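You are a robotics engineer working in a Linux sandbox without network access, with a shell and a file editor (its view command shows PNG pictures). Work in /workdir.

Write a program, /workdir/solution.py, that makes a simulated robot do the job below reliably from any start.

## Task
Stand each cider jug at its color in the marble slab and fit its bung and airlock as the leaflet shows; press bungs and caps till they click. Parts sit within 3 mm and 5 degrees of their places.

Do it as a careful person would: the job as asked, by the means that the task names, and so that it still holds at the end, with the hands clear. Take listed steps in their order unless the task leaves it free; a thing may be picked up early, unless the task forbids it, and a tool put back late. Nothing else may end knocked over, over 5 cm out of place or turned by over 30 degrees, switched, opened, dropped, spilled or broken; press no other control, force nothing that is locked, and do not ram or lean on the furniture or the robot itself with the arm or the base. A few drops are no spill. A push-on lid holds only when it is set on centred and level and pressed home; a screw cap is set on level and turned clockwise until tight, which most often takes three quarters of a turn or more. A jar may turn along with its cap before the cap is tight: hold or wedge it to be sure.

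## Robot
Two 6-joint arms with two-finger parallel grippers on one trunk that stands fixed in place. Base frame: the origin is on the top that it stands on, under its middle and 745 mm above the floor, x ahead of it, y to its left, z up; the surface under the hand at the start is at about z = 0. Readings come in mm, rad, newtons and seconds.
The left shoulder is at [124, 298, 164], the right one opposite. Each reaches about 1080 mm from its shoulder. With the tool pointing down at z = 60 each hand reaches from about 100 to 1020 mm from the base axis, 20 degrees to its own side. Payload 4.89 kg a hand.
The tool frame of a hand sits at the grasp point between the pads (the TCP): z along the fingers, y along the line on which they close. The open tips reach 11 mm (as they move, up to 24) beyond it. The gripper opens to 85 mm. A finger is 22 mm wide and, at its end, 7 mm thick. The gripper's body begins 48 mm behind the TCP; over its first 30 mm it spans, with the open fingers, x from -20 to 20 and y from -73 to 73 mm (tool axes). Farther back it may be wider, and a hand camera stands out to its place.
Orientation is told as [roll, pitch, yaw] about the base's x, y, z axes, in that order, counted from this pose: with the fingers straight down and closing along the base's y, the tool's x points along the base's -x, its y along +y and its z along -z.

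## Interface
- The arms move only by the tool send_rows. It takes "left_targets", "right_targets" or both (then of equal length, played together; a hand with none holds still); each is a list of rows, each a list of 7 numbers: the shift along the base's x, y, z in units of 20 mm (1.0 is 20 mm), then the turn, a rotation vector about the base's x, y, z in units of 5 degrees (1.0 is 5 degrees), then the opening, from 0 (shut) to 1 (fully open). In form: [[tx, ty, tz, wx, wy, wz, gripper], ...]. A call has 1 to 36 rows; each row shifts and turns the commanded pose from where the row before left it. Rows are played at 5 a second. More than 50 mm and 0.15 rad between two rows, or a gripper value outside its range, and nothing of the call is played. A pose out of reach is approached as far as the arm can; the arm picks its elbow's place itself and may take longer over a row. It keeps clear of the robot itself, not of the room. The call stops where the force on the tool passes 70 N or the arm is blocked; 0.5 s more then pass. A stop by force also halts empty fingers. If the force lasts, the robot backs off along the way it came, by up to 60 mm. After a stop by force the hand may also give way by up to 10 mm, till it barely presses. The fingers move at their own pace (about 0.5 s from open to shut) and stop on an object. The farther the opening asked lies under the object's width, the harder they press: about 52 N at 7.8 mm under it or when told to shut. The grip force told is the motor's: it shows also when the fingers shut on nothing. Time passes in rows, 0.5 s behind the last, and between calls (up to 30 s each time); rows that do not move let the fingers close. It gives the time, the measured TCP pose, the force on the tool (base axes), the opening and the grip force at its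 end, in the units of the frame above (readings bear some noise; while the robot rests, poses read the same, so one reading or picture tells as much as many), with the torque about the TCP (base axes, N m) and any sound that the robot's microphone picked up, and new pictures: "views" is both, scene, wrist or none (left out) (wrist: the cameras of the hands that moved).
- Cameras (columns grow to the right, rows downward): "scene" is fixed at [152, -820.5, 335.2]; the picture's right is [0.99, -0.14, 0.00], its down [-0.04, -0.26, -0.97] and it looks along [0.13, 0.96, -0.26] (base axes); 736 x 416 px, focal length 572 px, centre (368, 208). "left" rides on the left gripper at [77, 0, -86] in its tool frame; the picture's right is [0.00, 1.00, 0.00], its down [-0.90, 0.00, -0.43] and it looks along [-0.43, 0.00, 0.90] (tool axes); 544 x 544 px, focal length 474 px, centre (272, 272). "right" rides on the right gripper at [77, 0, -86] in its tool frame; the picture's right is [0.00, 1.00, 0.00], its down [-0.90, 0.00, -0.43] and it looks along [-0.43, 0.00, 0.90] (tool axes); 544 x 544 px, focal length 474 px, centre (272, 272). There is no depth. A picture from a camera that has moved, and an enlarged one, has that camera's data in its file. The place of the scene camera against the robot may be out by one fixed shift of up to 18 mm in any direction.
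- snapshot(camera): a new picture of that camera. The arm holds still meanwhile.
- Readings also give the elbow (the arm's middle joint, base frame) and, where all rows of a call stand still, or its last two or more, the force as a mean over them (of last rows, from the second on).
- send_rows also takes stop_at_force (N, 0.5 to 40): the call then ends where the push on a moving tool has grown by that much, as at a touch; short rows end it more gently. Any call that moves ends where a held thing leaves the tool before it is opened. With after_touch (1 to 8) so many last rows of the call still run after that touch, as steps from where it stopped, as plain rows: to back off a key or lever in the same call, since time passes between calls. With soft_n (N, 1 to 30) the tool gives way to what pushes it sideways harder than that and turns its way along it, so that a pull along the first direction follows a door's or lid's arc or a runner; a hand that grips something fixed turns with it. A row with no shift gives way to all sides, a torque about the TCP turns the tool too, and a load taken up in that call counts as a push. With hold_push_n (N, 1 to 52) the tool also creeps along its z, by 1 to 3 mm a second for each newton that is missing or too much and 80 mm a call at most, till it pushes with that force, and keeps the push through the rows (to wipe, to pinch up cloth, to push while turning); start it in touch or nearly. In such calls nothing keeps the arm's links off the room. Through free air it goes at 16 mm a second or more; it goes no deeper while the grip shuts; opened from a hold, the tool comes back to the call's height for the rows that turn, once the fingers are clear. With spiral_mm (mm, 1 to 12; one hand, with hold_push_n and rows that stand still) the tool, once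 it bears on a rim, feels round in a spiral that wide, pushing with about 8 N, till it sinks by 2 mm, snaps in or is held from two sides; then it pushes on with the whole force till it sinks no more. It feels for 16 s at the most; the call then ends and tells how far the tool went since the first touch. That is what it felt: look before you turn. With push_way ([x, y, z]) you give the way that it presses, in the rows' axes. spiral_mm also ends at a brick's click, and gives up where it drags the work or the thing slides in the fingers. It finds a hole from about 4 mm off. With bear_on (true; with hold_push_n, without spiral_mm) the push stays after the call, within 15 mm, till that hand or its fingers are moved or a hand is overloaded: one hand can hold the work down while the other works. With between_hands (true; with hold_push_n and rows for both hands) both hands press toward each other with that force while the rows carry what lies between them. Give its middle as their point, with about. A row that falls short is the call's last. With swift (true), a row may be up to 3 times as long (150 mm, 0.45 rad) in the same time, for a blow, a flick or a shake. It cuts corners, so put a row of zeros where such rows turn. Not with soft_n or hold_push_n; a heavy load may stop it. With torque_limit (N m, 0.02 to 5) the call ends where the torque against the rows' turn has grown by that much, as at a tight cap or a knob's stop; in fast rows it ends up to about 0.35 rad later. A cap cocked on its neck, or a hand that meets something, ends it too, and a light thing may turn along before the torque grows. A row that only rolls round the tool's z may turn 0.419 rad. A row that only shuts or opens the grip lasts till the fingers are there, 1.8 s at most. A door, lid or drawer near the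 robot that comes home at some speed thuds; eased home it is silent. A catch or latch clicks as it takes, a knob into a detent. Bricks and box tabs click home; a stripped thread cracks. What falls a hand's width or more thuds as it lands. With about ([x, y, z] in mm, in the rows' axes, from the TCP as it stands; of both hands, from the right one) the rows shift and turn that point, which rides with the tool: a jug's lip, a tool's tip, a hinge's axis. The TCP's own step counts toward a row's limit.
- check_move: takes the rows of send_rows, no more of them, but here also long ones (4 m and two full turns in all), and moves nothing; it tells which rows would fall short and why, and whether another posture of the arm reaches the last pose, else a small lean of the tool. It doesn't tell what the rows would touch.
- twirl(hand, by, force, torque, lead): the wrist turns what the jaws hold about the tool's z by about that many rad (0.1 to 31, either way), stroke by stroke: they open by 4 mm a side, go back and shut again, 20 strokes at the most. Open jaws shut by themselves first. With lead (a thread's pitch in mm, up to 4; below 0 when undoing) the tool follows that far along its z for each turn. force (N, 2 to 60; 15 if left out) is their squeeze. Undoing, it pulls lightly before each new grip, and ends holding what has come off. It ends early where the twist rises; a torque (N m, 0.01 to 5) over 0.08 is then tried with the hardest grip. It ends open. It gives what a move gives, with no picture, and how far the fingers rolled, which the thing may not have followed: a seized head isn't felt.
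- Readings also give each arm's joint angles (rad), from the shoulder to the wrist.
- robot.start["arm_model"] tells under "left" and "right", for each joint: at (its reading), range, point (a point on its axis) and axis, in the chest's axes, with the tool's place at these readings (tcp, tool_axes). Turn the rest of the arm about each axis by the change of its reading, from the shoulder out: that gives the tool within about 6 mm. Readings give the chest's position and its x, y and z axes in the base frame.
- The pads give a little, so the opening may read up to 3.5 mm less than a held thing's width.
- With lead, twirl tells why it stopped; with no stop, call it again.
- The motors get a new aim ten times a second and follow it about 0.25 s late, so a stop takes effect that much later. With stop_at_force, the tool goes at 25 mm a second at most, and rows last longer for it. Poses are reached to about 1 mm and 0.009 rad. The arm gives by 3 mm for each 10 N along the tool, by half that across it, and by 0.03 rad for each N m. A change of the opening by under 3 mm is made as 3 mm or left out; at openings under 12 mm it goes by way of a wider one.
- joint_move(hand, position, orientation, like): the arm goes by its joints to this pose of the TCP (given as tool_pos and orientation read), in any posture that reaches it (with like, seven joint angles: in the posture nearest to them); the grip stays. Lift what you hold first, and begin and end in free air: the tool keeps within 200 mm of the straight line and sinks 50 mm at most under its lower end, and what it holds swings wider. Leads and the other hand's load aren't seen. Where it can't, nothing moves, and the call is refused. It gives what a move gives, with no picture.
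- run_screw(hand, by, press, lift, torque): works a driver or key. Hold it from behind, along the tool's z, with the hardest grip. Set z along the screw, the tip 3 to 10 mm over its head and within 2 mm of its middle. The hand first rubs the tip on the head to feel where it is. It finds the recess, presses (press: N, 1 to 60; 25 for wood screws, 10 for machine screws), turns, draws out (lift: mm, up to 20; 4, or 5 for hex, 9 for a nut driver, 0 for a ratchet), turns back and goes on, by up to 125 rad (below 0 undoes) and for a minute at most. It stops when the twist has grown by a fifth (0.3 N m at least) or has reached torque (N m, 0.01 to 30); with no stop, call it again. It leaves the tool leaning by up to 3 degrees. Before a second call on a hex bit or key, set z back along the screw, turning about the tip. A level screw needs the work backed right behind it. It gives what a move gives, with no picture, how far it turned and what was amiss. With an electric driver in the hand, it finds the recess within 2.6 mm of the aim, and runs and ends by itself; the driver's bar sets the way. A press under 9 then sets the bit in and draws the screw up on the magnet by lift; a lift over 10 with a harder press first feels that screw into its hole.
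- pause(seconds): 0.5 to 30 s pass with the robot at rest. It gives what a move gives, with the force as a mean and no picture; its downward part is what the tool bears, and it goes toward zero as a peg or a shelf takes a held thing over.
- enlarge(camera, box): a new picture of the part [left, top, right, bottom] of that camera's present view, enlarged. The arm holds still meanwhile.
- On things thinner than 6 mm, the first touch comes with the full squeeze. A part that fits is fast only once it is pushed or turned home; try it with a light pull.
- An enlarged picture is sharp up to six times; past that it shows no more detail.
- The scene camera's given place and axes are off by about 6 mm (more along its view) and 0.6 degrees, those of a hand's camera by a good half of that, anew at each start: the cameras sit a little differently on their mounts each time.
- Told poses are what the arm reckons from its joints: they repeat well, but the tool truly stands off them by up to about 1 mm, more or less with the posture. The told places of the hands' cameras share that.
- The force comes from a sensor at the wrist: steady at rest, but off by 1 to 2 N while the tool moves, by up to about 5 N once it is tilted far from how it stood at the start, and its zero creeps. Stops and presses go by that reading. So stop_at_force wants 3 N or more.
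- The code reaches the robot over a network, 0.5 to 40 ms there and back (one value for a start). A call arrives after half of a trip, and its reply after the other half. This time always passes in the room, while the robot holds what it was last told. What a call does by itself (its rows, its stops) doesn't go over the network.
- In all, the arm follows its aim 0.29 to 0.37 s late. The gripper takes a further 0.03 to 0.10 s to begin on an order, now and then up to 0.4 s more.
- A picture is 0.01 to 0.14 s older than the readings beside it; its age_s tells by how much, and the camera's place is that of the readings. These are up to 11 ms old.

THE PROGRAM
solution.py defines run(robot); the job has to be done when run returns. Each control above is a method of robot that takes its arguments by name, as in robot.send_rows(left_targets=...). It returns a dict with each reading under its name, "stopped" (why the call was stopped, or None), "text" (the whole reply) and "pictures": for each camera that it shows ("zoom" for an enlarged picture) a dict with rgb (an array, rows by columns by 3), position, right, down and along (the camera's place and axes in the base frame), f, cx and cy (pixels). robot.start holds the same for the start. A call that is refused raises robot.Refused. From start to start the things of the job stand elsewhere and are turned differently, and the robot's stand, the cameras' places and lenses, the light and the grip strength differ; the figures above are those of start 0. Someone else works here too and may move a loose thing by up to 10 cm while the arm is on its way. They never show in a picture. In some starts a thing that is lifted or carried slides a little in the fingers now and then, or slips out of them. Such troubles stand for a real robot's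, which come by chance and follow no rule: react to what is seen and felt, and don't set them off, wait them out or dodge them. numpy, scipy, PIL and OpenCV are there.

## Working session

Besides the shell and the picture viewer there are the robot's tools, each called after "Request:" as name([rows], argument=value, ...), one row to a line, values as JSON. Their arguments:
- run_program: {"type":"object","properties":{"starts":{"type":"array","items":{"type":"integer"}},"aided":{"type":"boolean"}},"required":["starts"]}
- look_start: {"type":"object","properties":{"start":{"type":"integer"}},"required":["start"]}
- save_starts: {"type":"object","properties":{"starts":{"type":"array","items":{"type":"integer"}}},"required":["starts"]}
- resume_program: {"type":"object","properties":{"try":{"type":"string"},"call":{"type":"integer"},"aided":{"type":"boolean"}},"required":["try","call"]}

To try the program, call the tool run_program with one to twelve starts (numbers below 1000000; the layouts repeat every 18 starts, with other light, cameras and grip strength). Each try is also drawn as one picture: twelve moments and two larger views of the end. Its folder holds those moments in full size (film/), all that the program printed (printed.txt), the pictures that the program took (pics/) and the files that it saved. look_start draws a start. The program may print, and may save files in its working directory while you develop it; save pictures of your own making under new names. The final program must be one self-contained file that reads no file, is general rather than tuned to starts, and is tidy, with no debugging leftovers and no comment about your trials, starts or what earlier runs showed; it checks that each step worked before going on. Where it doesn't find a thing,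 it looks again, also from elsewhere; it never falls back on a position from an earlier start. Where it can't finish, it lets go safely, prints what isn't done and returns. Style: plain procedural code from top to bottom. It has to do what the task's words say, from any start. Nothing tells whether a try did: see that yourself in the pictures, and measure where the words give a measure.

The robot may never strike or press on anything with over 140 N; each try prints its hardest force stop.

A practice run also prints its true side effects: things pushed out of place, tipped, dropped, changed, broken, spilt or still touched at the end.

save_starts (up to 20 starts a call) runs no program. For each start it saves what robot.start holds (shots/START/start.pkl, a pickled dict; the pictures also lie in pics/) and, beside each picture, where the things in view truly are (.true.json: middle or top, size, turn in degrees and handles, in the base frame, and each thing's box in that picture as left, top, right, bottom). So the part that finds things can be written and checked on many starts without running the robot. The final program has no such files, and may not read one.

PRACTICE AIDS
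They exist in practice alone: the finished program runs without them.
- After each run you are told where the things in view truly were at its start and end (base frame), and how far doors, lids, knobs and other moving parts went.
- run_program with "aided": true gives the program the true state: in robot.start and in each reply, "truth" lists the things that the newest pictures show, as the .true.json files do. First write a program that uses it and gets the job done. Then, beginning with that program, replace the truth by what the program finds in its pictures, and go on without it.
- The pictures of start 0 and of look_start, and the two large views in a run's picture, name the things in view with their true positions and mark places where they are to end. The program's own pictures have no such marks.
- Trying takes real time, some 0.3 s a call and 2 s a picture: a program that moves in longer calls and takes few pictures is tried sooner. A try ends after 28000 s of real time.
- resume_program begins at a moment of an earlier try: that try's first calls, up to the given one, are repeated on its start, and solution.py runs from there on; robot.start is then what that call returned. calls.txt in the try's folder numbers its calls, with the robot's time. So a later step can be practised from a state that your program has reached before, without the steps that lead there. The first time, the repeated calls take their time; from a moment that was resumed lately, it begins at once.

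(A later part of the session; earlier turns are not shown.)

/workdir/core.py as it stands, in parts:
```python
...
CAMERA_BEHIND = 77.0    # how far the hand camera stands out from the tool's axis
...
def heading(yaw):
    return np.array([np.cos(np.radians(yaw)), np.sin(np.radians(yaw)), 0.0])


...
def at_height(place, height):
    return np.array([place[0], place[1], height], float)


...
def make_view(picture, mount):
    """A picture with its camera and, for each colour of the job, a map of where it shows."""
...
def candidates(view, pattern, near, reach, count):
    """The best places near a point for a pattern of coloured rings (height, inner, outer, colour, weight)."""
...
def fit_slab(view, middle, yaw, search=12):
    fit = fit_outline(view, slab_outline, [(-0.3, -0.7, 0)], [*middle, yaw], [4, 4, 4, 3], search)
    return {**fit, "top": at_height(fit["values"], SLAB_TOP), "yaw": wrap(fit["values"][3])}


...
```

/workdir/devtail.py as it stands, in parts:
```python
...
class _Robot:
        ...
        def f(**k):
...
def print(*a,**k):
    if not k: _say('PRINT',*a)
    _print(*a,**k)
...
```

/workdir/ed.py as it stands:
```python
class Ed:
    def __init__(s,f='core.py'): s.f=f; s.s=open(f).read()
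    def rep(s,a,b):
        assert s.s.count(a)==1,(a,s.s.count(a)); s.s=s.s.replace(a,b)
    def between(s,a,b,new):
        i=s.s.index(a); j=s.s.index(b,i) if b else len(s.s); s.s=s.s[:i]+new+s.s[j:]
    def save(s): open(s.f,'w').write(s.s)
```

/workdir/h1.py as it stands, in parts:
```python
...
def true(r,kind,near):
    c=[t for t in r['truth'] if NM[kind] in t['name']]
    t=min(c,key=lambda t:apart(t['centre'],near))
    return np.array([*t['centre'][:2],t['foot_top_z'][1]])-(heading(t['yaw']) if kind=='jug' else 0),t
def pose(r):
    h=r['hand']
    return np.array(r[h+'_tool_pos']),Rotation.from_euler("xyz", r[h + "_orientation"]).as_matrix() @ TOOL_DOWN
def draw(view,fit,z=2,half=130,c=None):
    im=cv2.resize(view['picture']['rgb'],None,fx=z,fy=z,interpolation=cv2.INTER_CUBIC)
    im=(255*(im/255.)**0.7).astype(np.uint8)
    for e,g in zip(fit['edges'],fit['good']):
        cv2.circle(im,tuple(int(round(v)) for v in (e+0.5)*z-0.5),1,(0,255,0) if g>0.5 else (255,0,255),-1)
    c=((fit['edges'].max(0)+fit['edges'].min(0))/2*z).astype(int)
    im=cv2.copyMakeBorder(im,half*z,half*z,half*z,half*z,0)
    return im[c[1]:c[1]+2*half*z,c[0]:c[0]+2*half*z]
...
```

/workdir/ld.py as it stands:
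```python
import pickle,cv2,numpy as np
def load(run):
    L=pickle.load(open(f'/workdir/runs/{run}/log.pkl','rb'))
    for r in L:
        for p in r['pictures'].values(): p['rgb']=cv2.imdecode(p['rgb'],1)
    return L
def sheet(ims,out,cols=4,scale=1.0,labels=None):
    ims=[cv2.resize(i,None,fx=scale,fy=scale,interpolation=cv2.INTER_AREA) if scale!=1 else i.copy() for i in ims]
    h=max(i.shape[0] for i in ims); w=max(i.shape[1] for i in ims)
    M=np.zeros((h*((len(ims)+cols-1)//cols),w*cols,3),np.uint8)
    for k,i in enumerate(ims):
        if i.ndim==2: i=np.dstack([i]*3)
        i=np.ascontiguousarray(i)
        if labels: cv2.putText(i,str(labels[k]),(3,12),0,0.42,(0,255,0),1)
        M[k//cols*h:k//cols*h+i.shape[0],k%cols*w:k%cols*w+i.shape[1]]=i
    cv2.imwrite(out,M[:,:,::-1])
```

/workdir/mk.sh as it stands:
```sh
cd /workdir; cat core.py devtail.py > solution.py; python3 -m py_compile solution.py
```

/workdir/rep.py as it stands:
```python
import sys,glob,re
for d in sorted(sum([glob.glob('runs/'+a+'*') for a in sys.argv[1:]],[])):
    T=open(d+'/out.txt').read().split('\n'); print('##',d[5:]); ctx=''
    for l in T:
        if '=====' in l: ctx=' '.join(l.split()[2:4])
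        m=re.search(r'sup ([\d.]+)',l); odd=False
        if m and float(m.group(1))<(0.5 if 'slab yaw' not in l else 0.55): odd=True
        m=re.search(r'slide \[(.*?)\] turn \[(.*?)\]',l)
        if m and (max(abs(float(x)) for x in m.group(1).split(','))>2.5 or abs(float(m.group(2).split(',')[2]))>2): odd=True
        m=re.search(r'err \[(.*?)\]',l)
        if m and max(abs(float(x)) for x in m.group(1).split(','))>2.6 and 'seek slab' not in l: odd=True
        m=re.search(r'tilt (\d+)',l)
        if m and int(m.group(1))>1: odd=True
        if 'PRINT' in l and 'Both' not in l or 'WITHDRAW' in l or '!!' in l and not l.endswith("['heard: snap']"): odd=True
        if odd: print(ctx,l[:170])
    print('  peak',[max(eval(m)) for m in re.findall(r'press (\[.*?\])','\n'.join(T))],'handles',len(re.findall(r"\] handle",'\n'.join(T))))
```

View /tmp/s.png

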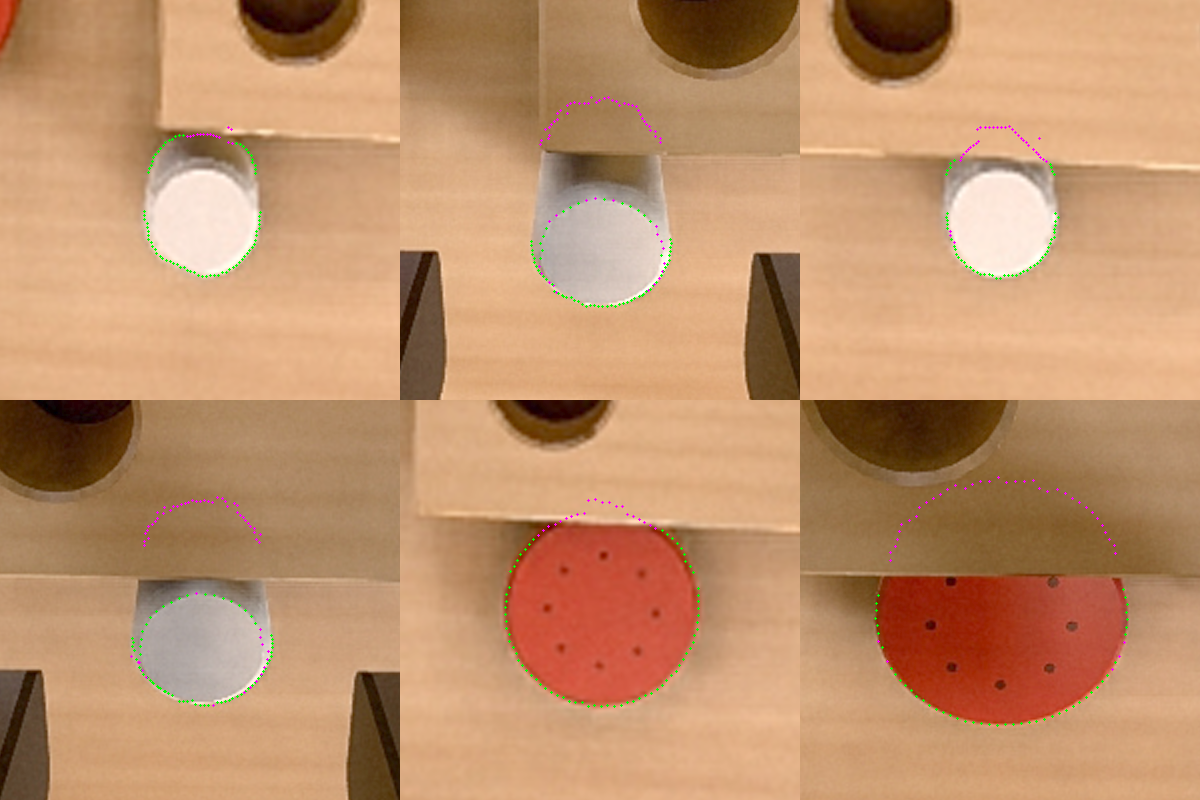

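```bash
cd /workdir; grep -h -B1 "no longer where" runs/03[2-7]*/out.txt | grep close | cut -c1-70; cat > /tmp/e.py <<'E'
import sys; sys.path.insert(0,'/workdir')
from ed import Ed
e=Ed()
e.rep('''    A held part is not carried farther out, where the leaflet stands.
    """
    stand_off = (CAMERA_BEHIND - ahead) * heading(yaw)
    for around in ((0, 0), (-60, 0), (70, 0), (0, 110), (0, -110), (90, 130), (90, -130), (-70, 130), (-70, -130)):
        if arm.taken and around[0] > 0:
            continue
        spot, reach = near + [*around, 0], 140
''','''    Every other look is steeper, for what hides or glares. A held part is not carried out toward the leaflet.
    """
    for number, around in enumerate(SEARCH):
        if arm.taken and around[0] > 0:
            continue
        stand_off = (CAMERA_BEHIND - (min(ahead, 25) if number % 2 else ahead)) * heading(yaw)
        spot, reach = near + [*around, 0], 140
''')
e.rep('''ATTEMPTS = 6
''','''SEARCH = ((0, 0), (-60, 0), (70, 0), (0, 110), (0, -110), (90, 130), (90, -130), (-70, 130), (-70, -130))
ATTEMPTS = 6
''')
e.rep('close["support"] < 0.45','close["support"] < 0.4')
e.save()
E
python3 /tmp/e.py; ./mk.sh; awk 'length>130' core.py
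```

```text
[526] #81 close [0.0, 0.0, 0.0] sup 0.00 err [-50.1, -15.5, -0.0] tyaw
[310] #54 close [3.3, 0.8, 0.0] sup 0.01 err [60.5, -51.6, 0.0] tyaw -
[352] #60 close [2.3, -0.3, 0.0] sup 0.00 err [3.0, -77.2, 0.0] tyaw -
[354] #56 close [2.6, -0.6, 0.0] sup 0.01 err [16.1, -81.5, -0.0] tyaw
[317] #54 close [2.6, -3.8, 0.0] sup 0.02 err [62.8, -66.1, 0.0] tyaw 
[439] #71 close [0.0, 0.0, 0.0] sup 0.00 err [-57.3, -28.0, -0.0] tyaw
[298] #51 close [3.0, -5.4, 0.0] sup 0.04 err [15.4, -102.8, 0.0] tyaw
```

Request:
run_program(starts=[52,53,54,55,56,57,58,59,60,61,62,63], aided=true)

```text
start 52: the program ran to its end; ended at 492 s after 408 calls; force stops 0; side effects: none; picture: runs/038_start52/film.png
truly, at the start (base frame, mm): marble jug slab middle [336.0, 52.0, 9.0], turned -58.0 degrees; brown stoneware jug middle [371.0, -198.0, 83.0], turned -59.0 degrees; airlock chamber middle [273.0, -167.0, 55.0], turned -94.0 degrees; airlock float middle [364.0, -302.0, 31.0], turned -94.0 degrees; blue stoneware jug middle [363.0, 384.0, 83.0], turned -63.0 degrees; airlock chamber middle [267.0, 421.0, 55.0], turned -98.0 degrees; airlock float middle [349.0, 281.0, 31.0], turned -98.0 degrees; rubber bung middle [268.0, -230.0, 46.0], turned -94.0 degrees; airlock cap middle [269.0, -303.0, 18.0], turned -94.0 degrees; rubber bung middle [258.0, 358.0, 46.0], turned -98.0 degrees; airlock cap middle [254.0, 285.0, 18.0], turned -98.0 degrees; airlock leaflet middle [590.0, 70.0, 133.0], turned -94.0 degrees; brown jug board middle [323.0, -239.0, 24.0], turned -94.0 degrees; blue jug board middle [312.0, 346.0, 24.0], turned -98.0 degrees
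truly, at the end (base frame, mm): marble jug slab middle [336.0, 52.0, 9.0], turned -58.0 degrees; brown stoneware jug middle [308.0, 97.0, 77.0], turned -56.0 degrees; airlock chamber middle [308.0, 98.0, 167.0], turned -58.0 degrees; airlock float middle [308.0, 98.0, 182.0], turned -59.0 degrees; blue stoneware jug middle [365.0, 5.0, 77.0], turned -58.0 degrees; airlock chamber middle [365.0, 6.0, 167.0], turned -57.0 degrees; airlock float middle [365.0, 5.0, 182.0], turned -57.0 degrees; rubber bung middle [308.0, 98.0, 146.0], turned -56.0 degrees; airlock cap middle [308.0, 98.0, 205.0], turned -58.0 degrees; rubber bung middle [365.0, 6.0, 146.0], turned -58.0 degrees; airlock cap middle [365.0, 6.0, 205.0], turned -58.0 degrees; small green t-shirt middle [317.0, -526.0, 32.0], its own corners (two of the hem, then the upper outer ends) [[241.0, -531.0, 2.0], [311.0, -523.0, 1.0], [370.0, -620.0, 1.0], [264.0, -456.0, 1.0]], the middle of its top edge [409.0, -552.0, 2.0], 20% lying open; blue jug board middle [312.0, 346.0, 24.0], turned -98.0 degrees; brown jug board middle [323.0, -239.0, 24.0], turned -94.0 degrees
Both jugs stand in the slab with bungs and airlocks fitted.

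start 53: the program ran to its end; ended at 481 s after 408 calls; force stops 0; side effects: none; picture: runs/038_start53/film.png
truly, at the start (base frame, mm): marble jug slab middle [271.0, 129.0, 9.0], turned -71.0 degrees; brown stoneware jug middle [367.0, -138.0, 83.0], turned -53.0 degrees; airlock chamber middle [266.0, -118.0, 55.0], turned -88.0 degrees; airlock float middle [371.0, -242.0, 31.0], turned -88.0 degrees; blue stoneware jug middle [371.0, 454.0, 83.0], turned -55.0 degrees; airlock chamber middle [270.0, 478.0, 55.0], turned -90.0 degrees; airlock float middle [370.0, 350.0, 31.0], turned -90.0 degrees; rubber bung middle [269.0, -181.0, 46.0], turned -88.0 degrees; airlock cap middle [276.0, -254.0, 18.0], turned -88.0 degrees; rubber bung middle [270.0, 415.0, 46.0], turned -90.0 degrees; airlock cap middle [275.0, 342.0, 18.0], turned -90.0 degrees; airlock leaflet middle [605.0, 95.0, 133.0], turned -87.0 degrees; brown jug board middle [324.0, -184.0, 24.0], turned -88.0 degrees
truly, at the end (base frame, mm): marble jug slab middle [271.0, 129.0, 9.0], turned -71.0 degrees; brown stoneware jug middle [254.0, 183.0, 77.0], turned -73.0 degrees; airlock chamber middle [254.0, 184.0, 167.0], turned -71.0 degrees; airlock float middle [254.0, 184.0, 182.0], turned -72.0 degrees; blue stoneware jug middle [289.0, 77.0, 77.0], turned -72.0 degrees; airlock chamber middle [289.0, 77.0, 167.0], turned -71.0 degrees; airlock float middle [289.0, 77.0, 182.0], turned -73.0 degrees; rubber bung middle [254.0, 184.0, 146.0], turned -74.0 degrees; airlock cap middle [254.0, 184.0, 205.0], turned -72.0 degrees; rubber bung middle [289.0, 78.0, 146.0], turned -72.0 degrees; airlock cap middle [289.0, 77.0, 205.0], turned -72.0 degrees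; small green t-shirt middle [317.0, -476.0, 32.0], its own corners (two of the hem, then the upper outer ends) [[241.0, -481.0, 2.0], [311.0, -473.0, 1.0], [370.0, -570.0, 1.0], [264.0, -406.0, 1.0]], the middle of its top edge [409.0, -502.0, 2.0], 20% lying open; blue jug board middle [326.0, 411.0, 24.0], turned -90.0 degrees
Both jugs stand in the slab with bungs and airlocks fitted.

start 54: the program ran to its end; ended at 517 s after 421 calls; force stops 0; side effects: none; picture: runs/038_start54/film.png
truly, at the start (base frame, mm): marble jug slab middle [269.0, 53.0, 9.0], turned -85.0 degrees; brown stoneware jug middle [370.0, -196.0, 83.0], turned -55.0 degrees; airlock chamber middle [270.0, -172.0, 55.0], turned -90.0 degrees; airlock float middle [370.0, -300.0, 31.0], turned -90.0 degrees; blue stoneware jug middle [367.0, 395.0, 83.0], turned -50.0 degrees; airlock float middle [375.0, 291.0, 31.0], turned -85.0 degrees; rubber bung middle [270.0, -235.0, 46.0], turned -90.0 degrees; airlock cap middle [275.0, -308.0, 18.0], turned -90.0 degrees; airlock cap middle [281.0, 275.0, 18.0], turned -85.0 degrees; airlock leaflet middle [608.0, 93.0, 133.0], turned -86.0 degrees; brown jug board middle [325.0, -240.0, 24.0], turned -90.0 degrees
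truly, at the end (base frame, mm): marble jug slab middle [269.0, 53.0, 9.0], turned -85.0 degrees; brown stoneware jug middle [265.0, 108.0, 77.0], turned -85.0 degrees; airlock chamber middle [265.0, 109.0, 167.0], turned -85.0 degrees; airlock float middle [266.0, 109.0, 182.0], turned -89.0 degrees; blue stoneware jug middle [273.0, -2.0, 77.0], turned -86.0 degrees; airlock chamber middle [273.0, -2.0, 168.0], turned -85.0 degrees; airlock float middle [274.0, -3.0, 182.0], turned -86.0 degrees; rubber bung middle [265.0, 108.0, 146.0], turned -86.0 degrees; airlock cap middle [265.0, 109.0, 205.0], turned -87.0 degrees; rubber bung middle [273.0, -2.0, 147.0], turned -86.0 degrees; airlock cap middle [274.0, -2.0, 206.0], turned -86.0 degrees; small green t-shirt middle [317.0, -526.0, 32.0], its own corners (two of the hem, then the upper outer ends) [[241.0, -531.0, 2.0], [311.0, -523.0, 1.0], [370.0, -620.0, 1.0], [264.0, -456.0, 1.0]], the middle of its top edge [409.0, -552.0, 2.0], 20% lying open; blue jug board middle [326.0, 347.0, 24.0], turned -85.0 degrees; brown jug board middle [325.0, -240.0, 24.0], turned -90.0 degrees
left arm, place part jug - it slipped out of the fingers
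left arm, place part jug - it slipped out of the fingers
Both jugs stand in the slab with bungs and airlocks fitted.

start 55: the program ran to its end; ended at 494 s after 401 calls; force stops 0; side effects: none; picture: runs/038_start55/film.png
truly, at the start (base frame, mm): marble jug slab middle [328.0, 62.0, 9.0], turned -65.0 degrees; brown stoneware jug middle [370.0, -196.0, 83.0], turned -55.0 degrees; airlock chamber middle [270.0, -172.0, 55.0], turned -90.0 degrees; blue stoneware jug middle [374.0, 387.0, 83.0], turned -57.0 degrees; airlock chamber middle [274.0, 414.0, 55.0], turned -92.0 degrees; airlock float middle [370.0, 282.0, 31.0], turned -92.0 degrees; rubber bung middle [270.0, -235.0, 46.0], turned -90.0 degrees; rubber bung middle [272.0, 351.0, 46.0], turned -92.0 degrees; airlock cap middle [274.0, 278.0, 18.0], turned -92.0 degrees; airlock leaflet middle [591.0, 9.0, 133.0], turned -99.0 degrees; blue jug board middle [327.0, 344.0, 24.0], turned -92.0 degrees; brown jug board middle [325.0, -240.0, 24.0], turned -90.0 degrees; uncapped bottle middle [800.0, -450.0, 230.0], turned 0.0 degrees
truly, at the end (base frame, mm): marble jug slab middle [328.0, 62.0, 9.0], turned -65.0 degrees; brown stoneware jug middle [305.0, 113.0, 77.0], turned -65.0 degrees; airlock chamber middle [305.0, 113.0, 167.0], turned -65.0 degrees; airlock float middle [305.0, 113.0, 182.0], turned -65.0 degrees; blue stoneware jug middle [351.0, 11.0, 77.0], turned -66.0 degrees; airlock chamber middle [351.0, 12.0, 167.0], turned -65.0 degrees; airlock float middle [351.0, 12.0, 182.0], turned -65.0 degrees; rubber bung middle [305.0, 113.0, 146.0], turned -66.0 degrees; airlock cap middle [305.0, 113.0, 205.0], turned -66.0 degrees; rubber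 bung middle [351.0, 12.0, 146.0], turned -67.0 degrees; airlock cap middle [351.0, 12.0, 205.0], turned -65.0 degrees; small green t-shirt middle [317.0, -526.0, 32.0], its own corners (two of the hem, then the upper outer ends) [[241.0, -531.0, 2.0], [311.0, -523.0, 1.0], [370.0, -620.0, 1.0], [264.0, -456.0, 1.0]], the middle of its top edge [409.0, -552.0, 2.0], 20% lying open; blue jug board middle [327.0, 344.0, 24.0], turned -92.0 degrees; brown jug board middle [325.0, -240.0, 24.0], turned -90.0 degrees
Both jugs stand in the slab with bungs and airlocks fitted.

start 56: the program ran to its end; ended at 465 s after 395 calls; force stops 0; side effects: none; picture: runs/038_start56/film.png
truly, at the start (base frame, mm): marble jug slab middle [270.0, 65.0, 9.0], turned -80.0 degrees; brown stoneware jug middle [375.0, -194.0, 83.0], turned -57.0 degrees; airlock chamber middle [276.0, -166.0, 55.0], turned -92.0 degrees; airlock float middle [370.0, -298.0, 31.0], turned -92.0 degrees; blue stoneware jug middle [362.0, 389.0, 83.0], turned -54.0 degrees; airlock chamber middle [261.0, 410.0, 55.0], turned -89.0 degrees; airlock float middle [364.0, 284.0, 31.0], turned -89.0 degrees; rubber bung middle [273.0, -229.0, 46.0], turned -92.0 degrees; airlock cap middle [275.0, -302.0, 18.0], turned -92.0 degrees; rubber bung middle [263.0, 347.0, 46.0], turned -89.0 degrees; airlock cap middle [269.0, 274.0, 18.0], turned -89.0 degrees; airlock leaflet middle [608.0, -68.0, 133.0], turned -89.0 degrees; blue jug board middle [318.0, 343.0, 24.0], turned -89.0 degrees; brown jug board middle [328.0, -236.0, 24.0], turned -92.0 degrees
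truly, at the end (base frame, mm): marble jug slab middle [270.0, 65.0, 9.0], turned -80.0 degrees; brown stoneware jug middle [260.0, 119.0, 77.0], turned -80.0 degrees; airlock chamber middle [261.0, 119.0, 168.0], turned -79.0 degrees; airlock float middle [262.0, 121.0, 182.0], turned -80.0 degrees; blue stoneware jug middle [279.0, 10.0, 77.0], turned -81.0 degrees; airlock chamber middle [279.0, 11.0, 167.0], turned -80.0 degrees; airlock float middle [279.0, 13.0, 182.0], turned -78.0 degrees; rubber bung middle [260.0, 119.0, 147.0], turned -80.0 degrees; airlock cap middle [261.0, 120.0, 206.0], turned -80.0 degrees; rubber bung middle [279.0, 11.0, 146.0], turned -80.0 degrees; airlock cap middle [279.0, 11.0, 205.0], turned -80.0 degrees; small green t-shirt middle [317.0, -526.0, 32.0], its own corners (two of the hem, then the upper outer ends) [[241.0, -531.0, 2.0], [311.0, -523.0, 1.0], [370.0, -620.0, 1.0], [264.0, -456.0, 1.0]], the middle of its top edge [409.0, -552.0, 2.0], 20% lying open; blue jug board middle [318.0, 343.0, 24.0], turned -89.0 degrees; brown jug board middle [328.0, -236.0, 24.0], turned -92.0 degrees
Both jugs stand in the slab with bungs and airlocks fitted.

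start 57: the program ran to its end; ended at 456 s after 383 calls; force stops 0; side effects: none; picture: runs/038_start57/film.png
truly, at the start (base frame, mm): marble jug slab middle [315.0, 88.0, 9.0], turned -79.0 degrees; brown stoneware jug middle [366.0, -191.0, 83.0], turned -51.0 degrees; airlock chamber middle [264.0, -174.0, 55.0], turned -86.0 degrees; airlock float middle [373.0, -296.0, 31.0], turned -86.0 degrees; blue stoneware jug middle [367.0, 418.0, 83.0], turned -52.0 degrees; airlock chamber middle [265.0, 437.0, 55.0], turned -87.0 degrees; airlock float middle [371.0, 314.0, 31.0], turned -87.0 degrees; rubber bung middle [269.0, -237.0, 46.0], turned -86.0 degrees; airlock cap middle [278.0, -310.0, 18.0], turned -86.0 degrees; rubber bung middle [268.0, 374.0, 46.0], turned -87.0 degrees; airlock cap middle [277.0, 301.0, 18.0], turned -87.0 degrees; airlock leaflet middle [586.0, 59.0, 133.0], turned -101.0 degrees; blue jug board middle [324.0, 372.0, 24.0], turned -87.0 degrees; brown jug board middle [324.0, -239.0, 24.0], turned -86.0 degrees
truly, at the end (base frame, mm): marble jug slab middle [315.0, 88.0, 9.0], turned -79.0 degrees; brown stoneware jug middle [306.0, 142.0, 77.0], turned -79.0 degrees; airlock chamber middle [306.0, 143.0, 167.0], turned -78.0 degrees; airlock float middle [307.0, 142.0, 182.0], turned -79.0 degrees; blue stoneware jug middle [325.0, 34.0, 77.0], turned -79.0 degrees; airlock chamber middle [325.0, 35.0, 167.0], turned -79.0 degrees; airlock float middle [326.0, 34.0, 182.0], turned -78.0 degrees; rubber bung middle [305.0, 142.0, 146.0], turned -79.0 degrees; airlock cap middle [306.0, 143.0, 205.0], turned -79.0 degrees; rubber bung middle [325.0, 35.0, 146.0], turned -79.0 degrees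; airlock cap middle [326.0, 35.0, 205.0], turned -79.0 degrees; small green t-shirt middle [317.0, -526.0, 32.0], its own corners (two of the hem, then the upper outer ends) [[241.0, -531.0, 2.0], [311.0, -523.0, 1.0], [370.0, -620.0, 1.0], [264.0, -456.0, 1.0]], the middle of its top edge [409.0, -552.0, 2.0], 20% lying open; blue jug board middle [323.0, 371.0, 24.0], turned -87.0 degrees; brown jug board middle [324.0, -239.0, 24.0], turned -86.0 degrees
Both jugs stand in the slab with bungs and airlocks fitted.

start 58: the program ran to its end; ended at 460 s after 391 calls; force stops 0; side effects: none; picture: runs/038_start58/film.png
truly, at the start (base frame, mm): marble jug slab middle [274.0, 108.0, 9.0], turned -106.0 degrees; brown stoneware jug middle [370.0, -146.0, 83.0], turned -55.0 degrees; airlock chamber middle [270.0, -122.0, 55.0], turned -90.0 degrees; airlock float middle [370.0, -250.0, 31.0], turned -90.0 degrees; blue stoneware jug middle [380.0, 466.0, 83.0], turned -56.0 degrees; airlock chamber middle [280.0, 492.0, 55.0], turned -91.0 degrees; airlock float middle [377.0, 362.0, 31.0], turned -91.0 degrees; rubber bung middle [270.0, -185.0, 46.0], turned -90.0 degrees; airlock cap middle [275.0, -258.0, 18.0], turned -90.0 degrees; rubber bung middle [279.0, 429.0, 46.0], turned -91.0 degrees; airlock cap middle [282.0, 356.0, 18.0], turned -91.0 degrees; airlock leaflet middle [594.0, 145.0, 133.0], turned -96.0 degrees; blue jug board middle [333.0, 423.0, 24.0], turned -91.0 degrees; brown jug board middle [325.0, -190.0, 24.0], turned -90.0 degrees
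truly, at the end (base frame, mm): marble jug slab middle [274.0, 108.0, 9.0], turned -106.0 degrees; brown stoneware jug middle [290.0, 161.0, 77.0], turned -105.0 degrees; airlock chamber middle [290.0, 161.0, 167.0], turned -106.0 degrees; airlock float middle [290.0, 161.0, 182.0], turned -106.0 degrees; blue stoneware jug middle [260.0, 55.0, 77.0], turned -105.0 degrees; airlock chamber middle [260.0, 55.0, 167.0], turned -105.0 degrees; airlock float middle [261.0, 55.0, 182.0], turned -106.0 degrees; rubber bung middle [290.0, 161.0, 146.0], turned -111.0 degrees; airlock cap middle [290.0, 161.0, 205.0], turned -106.0 degrees; rubber bung middle [260.0, 55.0, 146.0], turned -106.0 degrees; airlock cap middle [260.0, 55.0, 205.0], turned -106.0 degrees; small green t-shirt middle [317.0, -476.0, 32.0], its own corners (two of the hem, then the upper outer ends) [[241.0, -481.0, 2.0], [311.0, -473.0, 1.0], [370.0, -570.0, 1.0], [264.0, -406.0, 1.0]], the middle of its top edge [409.0, -502.0, 2.0], 20% lying open; blue jug board middle [333.0, 423.0, 24.0], turned -91.0 degrees
Both jugs stand in the slab with bungs and airlocks fitted.

start 59: the program ran to its end; ended at 368 s after 393 calls; force stops 0; side effects: none; picture: runs/038_start59/film.png
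truly, at the start (base frame, mm): marble jug slab middle [269.0, 123.0, 9.0], turned -83.0 degrees; brown stoneware jug middle [370.0, -146.0, 83.0], turned -55.0 degrees; airlock chamber middle [270.0, -122.0, 55.0], turned -90.0 degrees; airlock float middle [370.0, -250.0, 31.0], turned -90.0 degrees; blue stoneware jug middle [379.0, 441.0, 83.0], turned -63.0 degrees; airlock chamber middle [283.0, 479.0, 55.0], turned -98.0 degrees; airlock float middle [363.0, 338.0, 31.0], turned -98.0 degrees; rubber bung middle [270.0, -185.0, 46.0], turned -90.0 degrees; airlock cap middle [275.0, -258.0, 18.0], turned -90.0 degrees; rubber bung middle [274.0, 417.0, 46.0], turned -98.0 degrees; airlock cap middle [268.0, 344.0, 18.0], turned -98.0 degrees; airlock leaflet middle [606.0, 112.0, 133.0], turned -86.0 degrees; brown jug board middle [325.0, -190.0, 24.0], turned -90.0 degrees
truly, at the end (base frame, mm): marble jug slab middle [269.0, 123.0, 9.0], turned -83.0 degrees; brown stoneware jug middle [370.0, -146.0, 83.0], turned -55.0 degrees; airlock chamber middle [270.0, -122.0, 55.0], turned -90.0 degrees; airlock float middle [370.0, -250.0, 31.0], turned -90.0 degrees; blue stoneware jug middle [276.0, 67.0, 77.0], turned -85.0 degrees; airlock chamber middle [276.0, 67.0, 167.0], turned -83.0 degrees; airlock float middle [276.0, 67.0, 182.0], turned -87.0 degrees; rubber bung middle [270.0, -185.0, 46.0], turned -90.0 degrees; airlock cap middle [275.0, -258.0, 18.0], turned -90.0 degrees; rubber bung middle [276.0, 67.0, 146.0], turned -83.0 degrees; airlock cap middle [276.0, 67.0, 205.0], turned -83.0 degrees; small green t-shirt middle [317.0, -476.0, 32.0], its own corners (two of the hem, then the upper outer ends) [[241.0, -481.0, 2.0], [311.0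, -473.0, 1.0], [370.0, -570.0, 1.0], [264.0, -406.0, 1.0]], the middle of its top edge [409.0, -502.0, 2.0], 20% lying open; blue jug board middle [328.0, 404.0, 24.0], turned -98.0 degrees
right arm, calibrate - the slab is not to be seen
right arm, calibrate - the slab is not to be seen
right arm, calibrate - the slab is not to be seen
right arm, calibrate - the slab is not to be seen
right arm, calibrate - the slab is not to be seen
right arm, calibrate - the slab is not to be seen
left arm, place part float - it is no longer where it was seen
Not done: brown jug, brown bung, brown chamber, brown float, brown cap

start 60: the program ran to its end; ended at 469 s after 387 calls; force stops 0; side effects: none; picture: runs/038_start60/film.png
truly, at the start (base frame, mm): marble jug slab middle [312.0, 80.0, 9.0], turned -88.0 degrees; brown stoneware jug middle [355.0, -183.0, 83.0], turned -50.0 degrees; airlock chamber middle [253.0, -168.0, 55.0], turned -85.0 degrees; airlock float middle [364.0, -287.0, 31.0], turned -85.0 degrees; blue stoneware jug middle [379.0, 408.0, 83.0], turned -60.0 degrees; airlock chamber middle [281.0, 440.0, 55.0], turned -95.0 degrees; airlock float middle [369.0, 304.0, 31.0], turned -95.0 degrees; rubber bung middle [258.0, -231.0, 46.0], turned -85.0 degrees; airlock cap middle [270.0, -303.0, 18.0], turned -85.0 degrees; rubber bung middle [275.0, 377.0, 46.0], turned -95.0 degrees; airlock cap middle [274.0, 304.0, 18.0], turned -95.0 degrees; airlock leaflet middle [581.0, 33.0, 133.0], turned -97.0 degrees; blue jug board middle [330.0, 367.0, 24.0], turned -95.0 degrees; brown jug board middle [314.0, -231.0, 24.0], turned -85.0 degrees
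truly, at the end (base frame, mm): marble jug slab middle [312.0, 80.0, 9.0], turned -88.0 degrees; brown stoneware jug middle [311.0, 134.0, 77.0], turned -88.0 degrees; airlock chamber middle [311.0, 135.0, 168.0], turned -88.0 degrees; airlock float middle [312.0, 134.0, 182.0], turned -89.0 degrees; blue stoneware jug middle [314.0, 25.0, 77.0], turned -88.0 degrees; airlock chamber middle [314.0, 26.0, 167.0], turned -88.0 degrees; airlock float middle [314.0, 26.0, 182.0], turned -86.0 degrees; rubber bung middle [311.0, 135.0, 147.0], turned -88.0 degrees; airlock cap middle [312.0, 134.0, 206.0], turned -89.0 degrees; rubber bung middle [314.0, 26.0, 146.0], turned -88.0 degrees; airlock cap middle [314.0, 26.0, 205.0], turned -89.0 degrees; small green t-shirt middle [317.0, -526.0, 32.0], its own corners (two of the hem, then the upper outer ends) [[241.0, -531.0, 2.0], [311.0, -523.0, 1.0], [370.0, -620.0, 1.0], [264.0, -456.0, 1.0]], the middle of its top edge [409.0, -552.0, 2.0], 20% lying open; brown jug board middle [314.0, -231.0, 24.0], turned -85.0 degrees
Both jugs stand in the slab with bungs and airlocks fitted.

start 61: the program ran to its end; ended at 445 s after 394 calls; force stops 0; side effects: none; picture: runs/038_start61/film.png
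truly, at the start (base frame, mm): marble jug slab middle [279.0, 100.0, 9.0], turned -66.0 degrees; brown stoneware jug middle [370.0, -146.0, 83.0], turned -55.0 degrees; airlock chamber middle [270.0, -122.0, 55.0], turned -90.0 degrees; airlock float middle [370.0, -250.0, 31.0], turned -90.0 degrees; blue stoneware jug middle [368.0, 443.0, 83.0], turned -54.0 degrees; airlock chamber middle [267.0, 465.0, 55.0], turned -89.0 degrees; airlock float middle [369.0, 339.0, 31.0], turned -89.0 degrees; rubber bung middle [270.0, -185.0, 46.0], turned -90.0 degrees; airlock cap middle [275.0, -258.0, 18.0], turned -90.0 degrees; rubber bung middle [268.0, 402.0, 46.0], turned -89.0 degrees; airlock cap middle [274.0, 329.0, 18.0], turned -89.0 degrees; blue jug board middle [323.0, 398.0, 24.0], turned -89.0 degrees; airlock leaflet middle [588.0, 3.0, 133.0], turned -97.0 degrees; brown jug board middle [325.0, -190.0, 24.0], turned -90.0 degrees
truly, at the end (base frame, mm): marble jug slab middle [279.0, 100.0, 9.0], turned -66.0 degrees; brown stoneware jug middle [258.0, 150.0, 77.0], turned -65.0 degrees; airlock chamber middle [258.0, 151.0, 167.0], turned -66.0 degrees; airlock float middle [258.0, 152.0, 182.0], turned -76.0 degrees; blue stoneware jug middle [302.0, 50.0, 77.0], turned -66.0 degrees; airlock chamber middle [302.0, 51.0, 167.0], turned -65.0 degrees; airlock float middle [301.0, 53.0, 182.0], turned -74.0 degrees; rubber bung middle [257.0, 151.0, 146.0], turned -66.0 degrees; rubber bung middle [302.0, 51.0, 146.0], turned -72.0 degrees; airlock cap middle [302.0, 51.0, 205.0], turned -66.0 degrees; small green t-shirt middle [317.0, -476.0, 32.0], its own corners (two of the hem, then the upper outer ends) [[241.0, -481.0, 2.0], [311.0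, -473.0, 1.0], [370.0, -570.0, 1.0], [264.0, -406.0, 1.0]], the middle of its top edge [409.0, -502.0, 2.0], 20% lying open
Both jugs stand in the slab with bungs and airlocks fitted.

start 62: the program ran to its end; ended at 466 s after 403 calls; force stops 0; side effects: none; picture: runs/038_start62/film.png
truly, at the start (base frame, mm): marble jug slab middle [297.0, 77.0, 9.0], turned -87.0 degrees; brown stoneware jug middle [370.0, -196.0, 83.0], turned -55.0 degrees; airlock chamber middle [270.0, -172.0, 55.0], turned -90.0 degrees; airlock float middle [370.0, -300.0, 31.0], turned -90.0 degrees; blue stoneware jug middle [364.0, 413.0, 83.0], turned -57.0 degrees; airlock chamber middle [264.0, 440.0, 55.0], turned -92.0 degrees; airlock float middle [359.0, 309.0, 31.0], turned -92.0 degrees; rubber bung middle [270.0, -235.0, 46.0], turned -90.0 degrees; airlock cap middle [275.0, -308.0, 18.0], turned -90.0 degrees; rubber bung middle [262.0, 377.0, 46.0], turned -92.0 degrees; airlock cap middle [264.0, 304.0, 18.0], turned -92.0 degrees; airlock leaflet middle [581.0, 76.0, 133.0], turned -100.0 degrees; blue jug board middle [317.0, 370.0, 24.0], turned -92.0 degrees; brown jug board middle [325.0, -240.0, 24.0], turned -90.0 degrees
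truly, at the end (base frame, mm): marble jug slab middle [297.0, 77.0, 9.0], turned -87.0 degrees; brown stoneware jug middle [295.0, 131.0, 77.0], turned -87.0 degrees; airlock chamber middle [295.0, 132.0, 167.0], turned -87.0 degrees; airlock float middle [296.0, 132.0, 182.0], turned -87.0 degrees; blue stoneware jug middle [301.0, 22.0, 77.0], turned -88.0 degrees; airlock chamber middle [301.0, 23.0, 167.0], turned -87.0 degrees; airlock float middle [301.0, 23.0, 182.0], turned -85.0 degrees; rubber bung middle [295.0, 132.0, 146.0], turned -87.0 degrees; airlock cap middle [295.0, 132.0, 205.0], turned -88.0 degrees; rubber bung middle [301.0, 23.0, 146.0], turned -94.0 degrees; airlock cap middle [301.0, 23.0, 205.0], turned -87.0 degrees; small green t-shirt middle [317.0, -526.0, 32.0], its own corners (two of the hem, then the upper outer ends) [[241.0, -531.0, 2.0], [311.0, -523.0, 1.0], [370.0, -620.0, 1.0], [264.0, -456.0, 1.0]], the middle of its top edge [409.0, -552.0, 2.0], 20% lying open; blue jug board middle [317.0, 370.0, 24.0], turned -92.0 degrees; brown jug board middle [325.0, -240.0, 24.0], turned -90.0 degrees
left arm, place part float - it is no longer where it was seen
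Both jugs stand in the slab with bungs and airlocks fitted.

start 63: the program ran to its end; ended at 539 s after 428 calls; force stops 0; side effects: none; picture: runs/038_start63/film.png
truly, at the start (base frame, mm): marble jug slab middle [337.0, 189.0, 9.0], turned -94.0 degrees; brown stoneware jug middle [368.0, -47.0, 83.0], turned -55.0 degrees; airlock chamber middle [267.0, -23.0, 55.0], turned -90.0 degrees; airlock float middle [367.0, -151.0, 31.0], turned -90.0 degrees; blue stoneware jug middle [363.0, 535.0, 83.0], turned -50.0 degrees; airlock chamber middle [261.0, 549.0, 55.0], turned -85.0 degrees; airlock float middle [372.0, 431.0, 31.0], turned -85.0 degrees; rubber bung middle [267.0, -86.0, 46.0], turned -90.0 degrees; airlock cap middle [272.0, -159.0, 18.0], turned -90.0 degrees; rubber bung middle [267.0, 486.0, 46.0], turned -85.0 degrees; airlock cap middle [278.0, 414.0, 18.0], turned -85.0 degrees; blue jug board middle [322.0, 486.0, 24.0], turned -85.0 degrees; brown jug board middle [322.0, -91.0, 24.0], turned -90.0 degrees; airlock leaflet middle [591.0, 203.0, 133.0], turned -81.0 degrees
truly, at the end (base frame, mm): marble jug slab middle [337.0, 189.0, 9.0], turned -94.0 degrees; brown stoneware jug middle [342.0, 243.0, 77.0], turned -94.0 degrees; airlock chamber middle [342.0, 244.0, 167.0], turned -94.0 degrees; airlock float middle [342.0, 245.0, 182.0], turned -89.0 degrees; blue stoneware jug middle [332.0, 133.0, 77.0], turned -93.0 degrees; airlock chamber middle [332.0, 134.0, 167.0], turned -94.0 degrees; airlock float middle [333.0, 133.0, 182.0], turned -95.0 degrees; rubber bung middle [342.0, 244.0, 146.0], turned -94.0 degrees; airlock cap middle [342.0, 244.0, 205.0], turned -94.0 degrees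; rubber bung middle [332.0, 134.0, 146.0], turned -91.0 degrees; airlock cap middle [332.0, 133.0, 205.0], turned -95.0 degrees; blue jug board middle [322.0, 487.0, 24.0], turned -85.0 degrees; small green t-shirt middle [317.0, -376.0, 32.0], its own corners (two of the hem, then the upper outer ends) [[241.0, -381.0, 2.0], [311.0, -373.0, 1.0], [370.0, -470.0, 1.0], [264.0, -306.0, 1.0]], the middle of its top edge [409.0, -402.0, 2.0], 20% lying open
right arm, place part float - it slipped out of the fingers
Both jugs stand in the slab with bungs and airlocks fitted.
```

```bash
cd /workdir
python3 rep.py 038 2>/dev/null | cut -c1-150; sed -n 1,30p runs/038_start53/out.txt | cut -c1-150
```

```text
## 038_start52
  peak [28, 24, 20, 22] handles 11
## 038_start53
left float [344] #58 seek float in the slab [291.8, 77.7, 200.0] sup 0.78 err [2.8, 0.7, -0.0] tyaw -73.0 tilt 0 
left float [344] #58 close [0.0, -0.0, -0.0] sup 0.78 err [2.8, 0.7, -0.0] tyaw -73.0 tilt 0
  peak [34, 35, 26, 24] handles 11
## 038_start54
left jug [72]    !! ['stopped in row 4 (left hand): the held thing left the tool; the commanded pose is now the measured o']
left jug [72] PRINT left arm, place part jug - it slipped out of the fingers
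left jug [91]    !! ['stopped in row 4 (left hand): the held thing left the tool; the commanded pose is now the measured o']
left jug [91] PRINT left arm, place part jug - it slipped out of the fingers
right cap [489] #77 hold: slide [1.0, 0.1, 8.7] turn [0.0, 0.0, 0.0] sup 0.86 w 38.6 err [0.7, -0.4, -2.1] tyaw -87.0 tilt 2
  peak [34, 23, 26, 19] handles 14
## 038_start55
  peak [34, 42, 20, 19] handles 11
## 038_start56
  peak [34, 28, 15, 25] handles 10
## 038_start57
  peak [29, 24, 19, 13] handles 10
## 038_start58
  peak [19, 35, 26, 13] handles 10
## 038_start59
 [49] PRINT right arm, calibrate - the slab is not to be seen
 [67] PRINT right arm, calibrate - the slab is not to be seen
 [85] PRINT right arm, calibrate - the slab is not to be seen
 [104] PRINT right arm, calibrate - the slab is not to be seen
 [122] PRINT right arm, calibrate - the slab is not to be seen
 [142] PRINT right arm, calibrate - the slab is not to be seen
left float [284] #83 close [2.0, -0.2, 0.0] sup 0.00 err [-32.7, -42.6, 0.0] tyaw -101.0 tilt 0
left float [284] PRINT left arm, place part float - it is no longer where it was seen
left cap [368] PRINT Not done: brown jug, brown bung, brown chamber, brown float, brown cap
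  peak [27, 21] handles 6
## 038_start60
left float [324] #54 hold: slide [-0.5, -1.5, 2.6] turn [0.0, 0.0, 0.0] sup 0.68 w 21.9 err [-1.7, -0.4, 0.3] tyaw -86.0 tilt 1
  peak [31, 22, 26, 14] handles 10
## 038_start61
left jug [76] #21 hold: slide [-0.2, 0.4, -3.9] turn [0.0, 0.0, 2.0] sup 0.67 w 33.8 err [-0.0, -0.7, -0.9] tyaw -68.0 tilt 0
right jug [113] #27 hold: slide [-0.5, 0.3, -3.5] turn [0.0, 0.0, 3.0] sup 0.75 w 33.8 err [-0.3, -1.1, 0.2] tyaw -69.0 tilt 0
left bung [170] slab yaw -65.4 sup 0.50
left chamber [240] #45 hold: slide [2.7, 0.7, 5.2] turn [0.0, 0.0, 0.0] sup 0.76 w 32.8 err [-0.4, 0.1, -0.7] tyaw -66.0 tilt 1
right cap [419] #73 hold: slide [0.3, -0.1, 4.8] turn [0.0, 0.0, 0.0] sup 0.88 w 38.9 err [-0.8, -0.9, -0.4] tyaw -66.0 tilt 0
  peak [24, 20, 26, 23] handles 10
## 038_start62
left jug [75] #19 hold: slide [0.4, -0.3, -2.7] turn [0.0, 0.0, -1.5] sup 0.71 w 33.9 err [0.7, -1.2, -0.2] tyaw -86.0 tilt 0
left float [297] #52 close [2.1, -1.8, 0.0] sup 0.02 err [-1.5, -79.9, 0.0] tyaw -91.0 tilt 0
left float [297] PRINT left arm, place part float - it is no longer where it was seen
right cap [439] #74 hold: slide [0.1, 0.2, 10.0] turn [0.0, 0.0, 0.0] sup 0.86 w 38.9 err [0.5, 1.4, -0.2] tyaw -88.0 tilt 1
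  peak [24, 23, 27, 23] handles 10
## 038_start63
right float [396]    !! ['stopped in row 4 (right hand): the held thing left the tool; the commanded pose is now the measured ']
right float [396] PRINT right arm, place part float - it slipped out of the fingers
  peak [23, 28, 21, 23] handles 12
[11] #1 seek slab [272.0, 127.5, 18.0] sup 0.99 err [1.0, -1.5, 0.0] tyaw -71.0 tilt 0 -71.5
[22] mount [5.6, -3.1, 6.1] [0.02 0.27 0.28] 0.57 6
[22] mount [5.6, -3.1, 6.1] [0.01 0.27 0.29] 0.58 6
[30] #8 seek jug [371.8, 456.1, 154.0] sup 0.95 err [1.4, 1.3, 0.0] tyaw -55.0 tilt 0 
[36] #10 seek slab [269.6, 128.5, 18.0] sup 0.97 err [-1.4, -0.5, 0.0] tyaw -71.0 tilt 0 -71.9
[46] mount [3.9, -3.7, 1.7] [0.53 0.19 0.19] 0.49 6
[46] mount [3.8, -3.7, 1.7] [0.54 0.19 0.18] 0.48 6
[54] #17 seek jug [367.2, -136.8, 154.0] sup 0.79 err [0.8, 0.4, -0.0] tyaw -53.0 tilt 0 
[56] ===== left jug call 52
[58] #18 seek jug [371.7, 455.9, 154.0] sup 0.89 err [1.2, 1.1, -0.0] tyaw -55.0 tilt 0 
[58] handle -54.0 err [1.2, 1.1, -0.0] tyaw -55.0 tilt 0
[58] grasp [180, 0, 0] facing -54.0
[64] #19 close [-1.1, -0.7, 0.1] sup 0.72 err [0.1, 0.4, 0.0] tyaw -55.0 tilt 0
[64] handle -55.0 err [0.1, 0.4, 0.0] tyaw -55.0 tilt 0
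[74] #20 seek slab [272.6, 130.1, 18.0] sup 0.95 err [1.6, 1.1, 0.0] tyaw -71.0 tilt 0 -71.3
[79] handle -70.8 err [0.5, -0.2, 0.1] tyaw -72.0 tilt 0
[79] #21 hold: slide [0.8, -0.2, 0.1] turn [0.0, 0.0, -0.5] sup 0.69 w 34.0 err [0.5, -0.2, 0.1] tyaw -72.0 tilt 0
[83]   guard 6 stopped off [-0.6, -0.1, 4.8] F [0.1, 0.1, -5.4]
[88] #22 seek jug in the slab [289.4, 79.5, 148.0] sup 0.73 err [0.8, 1.6, 0.0] tyaw -72.0 tilt 0 
[88] #22 close [-0.0, 0.0, 0.0] sup 0.75 err [0.7, 1.6, 0.0] tyaw -72.0 tilt 0
[89] #23 seek jug in the slab [289.5, 79.2, 148.0] sup 0.81 err [0.9, 1.2, 0.0] tyaw -72.0 tilt 0 
[89] handle -70.8 err [0.9, 1.2, 0.0] tyaw -72.0 tilt 0
[89] slab yaw -71.3 sup 0.98
[93] ===== right jug call 83
[96] #24 seek jug [367.6, -135.7, 154.0] sup 0.68 err [1.2, 1.5, -0.0] tyaw -53.0 tilt 0 
[96] handle -52.0 err [1.2, 1.5, -0.0] tyaw -53.0 tilt 0
[96] grasp [180, 0, 0] facing -52.0
[102] #25 close [-0.7, -1.6, 0.0] sup 0.74 err [0.5, -0.1, 0.0] tyaw -53.0 tilt 0
[102] handle -53.0 err [0.5, -0.1, 0.0] tyaw -53.0 tilt 0
[112] #26 seek slab [271.4, 130.6, 18.0] sup 0.80 err [0.4, 1.6, 0.0] tyaw -71.0 tilt 0 -71.6
```

```bash
cd /workdir; cat > /tmp/c.py <<'E'
import sys; sys.path.insert(0,'/workdir')
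from h1 import *
L=load('038_start59'); R=[(i,r) for i,r in enumerate(L) if r['hand']=='right']
ims=[]
for i,r in R[:9]:
    p,ax=pose(r); view=make_view(r['pictures']['right'],np.zeros(6))
    rec,sc=candidates(view,[(-12, 0, 36, 'blue', 0.5), (0, 46, 52, "white", 0.5)],at_height(p,18),195,1)[0]
    try: tr,t=true(r,'slab',p); f=fit_slab(view,tr,t['yaw'])
    except ValueError: f=None
    print(i,p,rec.round(),round(sc,2),f and (f['values'].round(1),round(f['support'],2)))
    if f and len(ims)<2: ims.append(draw(view,f,1,272))
sheet(ims,'/tmp/s.png',2)
E
python3 /tmp/c.py
```

```text
9 [309.9  79.6 319.8] [274.  71.  18.] 0.98 (array([269.3, 127.6,  16.7, -83.3]), np.float64(0.46))
10 [302.9  79.4 319.7] [274.  72.  18.] 0.99 (array([269.3, 127.7,  16.7, -83.2]), np.float64(0.46))
11 [381.3  80.3 320.1] [294.  73.  18.] 0.63 (array([268.9, 127.9,  19.7, -83. ]), np.float64(0.36))
12 [361.7 190.2 319.9] [284.  72.  18.] 0.81 (array([268.6, 127.6,  16.3, -83. ]), np.float64(0.45))
13 [309.2 -30.6 320. ] [275.  71.  18.] 0.95 (array([266.8, 126.9,  12.5, -81.2]), np.float64(0.4))
14 [452.3 209.6 319.8] [569.  54.  18.] 0.5 (array([269., 123.,  18., -83.]), np.float64(0.0))
15 [399.2 -50.5 320.3] [585. -46.  18.] 0.55 (array([271.8, 126.3,  20. , -84.3]), np.float64(0.22))
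16 [291.7 210.5 320.4] [277.  72.  18.] 0.99 (array([268.9, 126.6,  18.3, -83.1]), np.float64(0.5))
17 [239.5 -50.6 320. ] [277.  75.  18.] 0.83 (array([267.9, 127. ,  15.5, -81.4]), np.float64(0.29))
```

```bash
cd /workdir; python3 - <<'E'
import pickle,numpy as np
from ld import *
L=load('038_start59')
print([np.round(L[i]['mount'],3) for i in (8,9)])
sheet([L[1]['pictures']['left']['rgb'],L[10]['pictures']['right']['rgb']],'/tmp/s2.png',2)
for i in (1,10): 
    p=list(L[i]['pictures'].values())[0]; print({k:(np.round(v,3) if k!='rgb' else v.shape) for k,v in p.items()})
E
```

```text
[array([-4.790e-01,  2.207e+00,  5.480e-01, -2.000e-03,  1.000e-03,
        1.000e-03]), array([0., 0., 0., 0., 0., 0.])]
{'position': array([188.8, 124. , 405.6]), 'right': array([0.001, 1.   , 0.002]), 'down': array([ 0.903, -0.001,  0.43 ]), 'along': array([ 0.43 ,  0.001, -0.903]), 'f': np.float64(474.4), 'cx': np.float64(272.0), 'cy': np.float64(272.0), 'age_s': np.float64(0.019), 'rgb': (544, 544, 3)}
{'position': array([226.3,  79.3, 406.4]), 'right': array([0.001, 1.   , 0.002]), 'down': array([ 0.902, -0.002,  0.432]), 'along': array([ 0.432,  0.001, -0.902]), 'f': np.float64(474.4), 'cx': np.float64(272.0), 'cy': np.float64(272.0), 'age_s': np.float64(0.043), 'rgb': (544, 544, 3)}
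```

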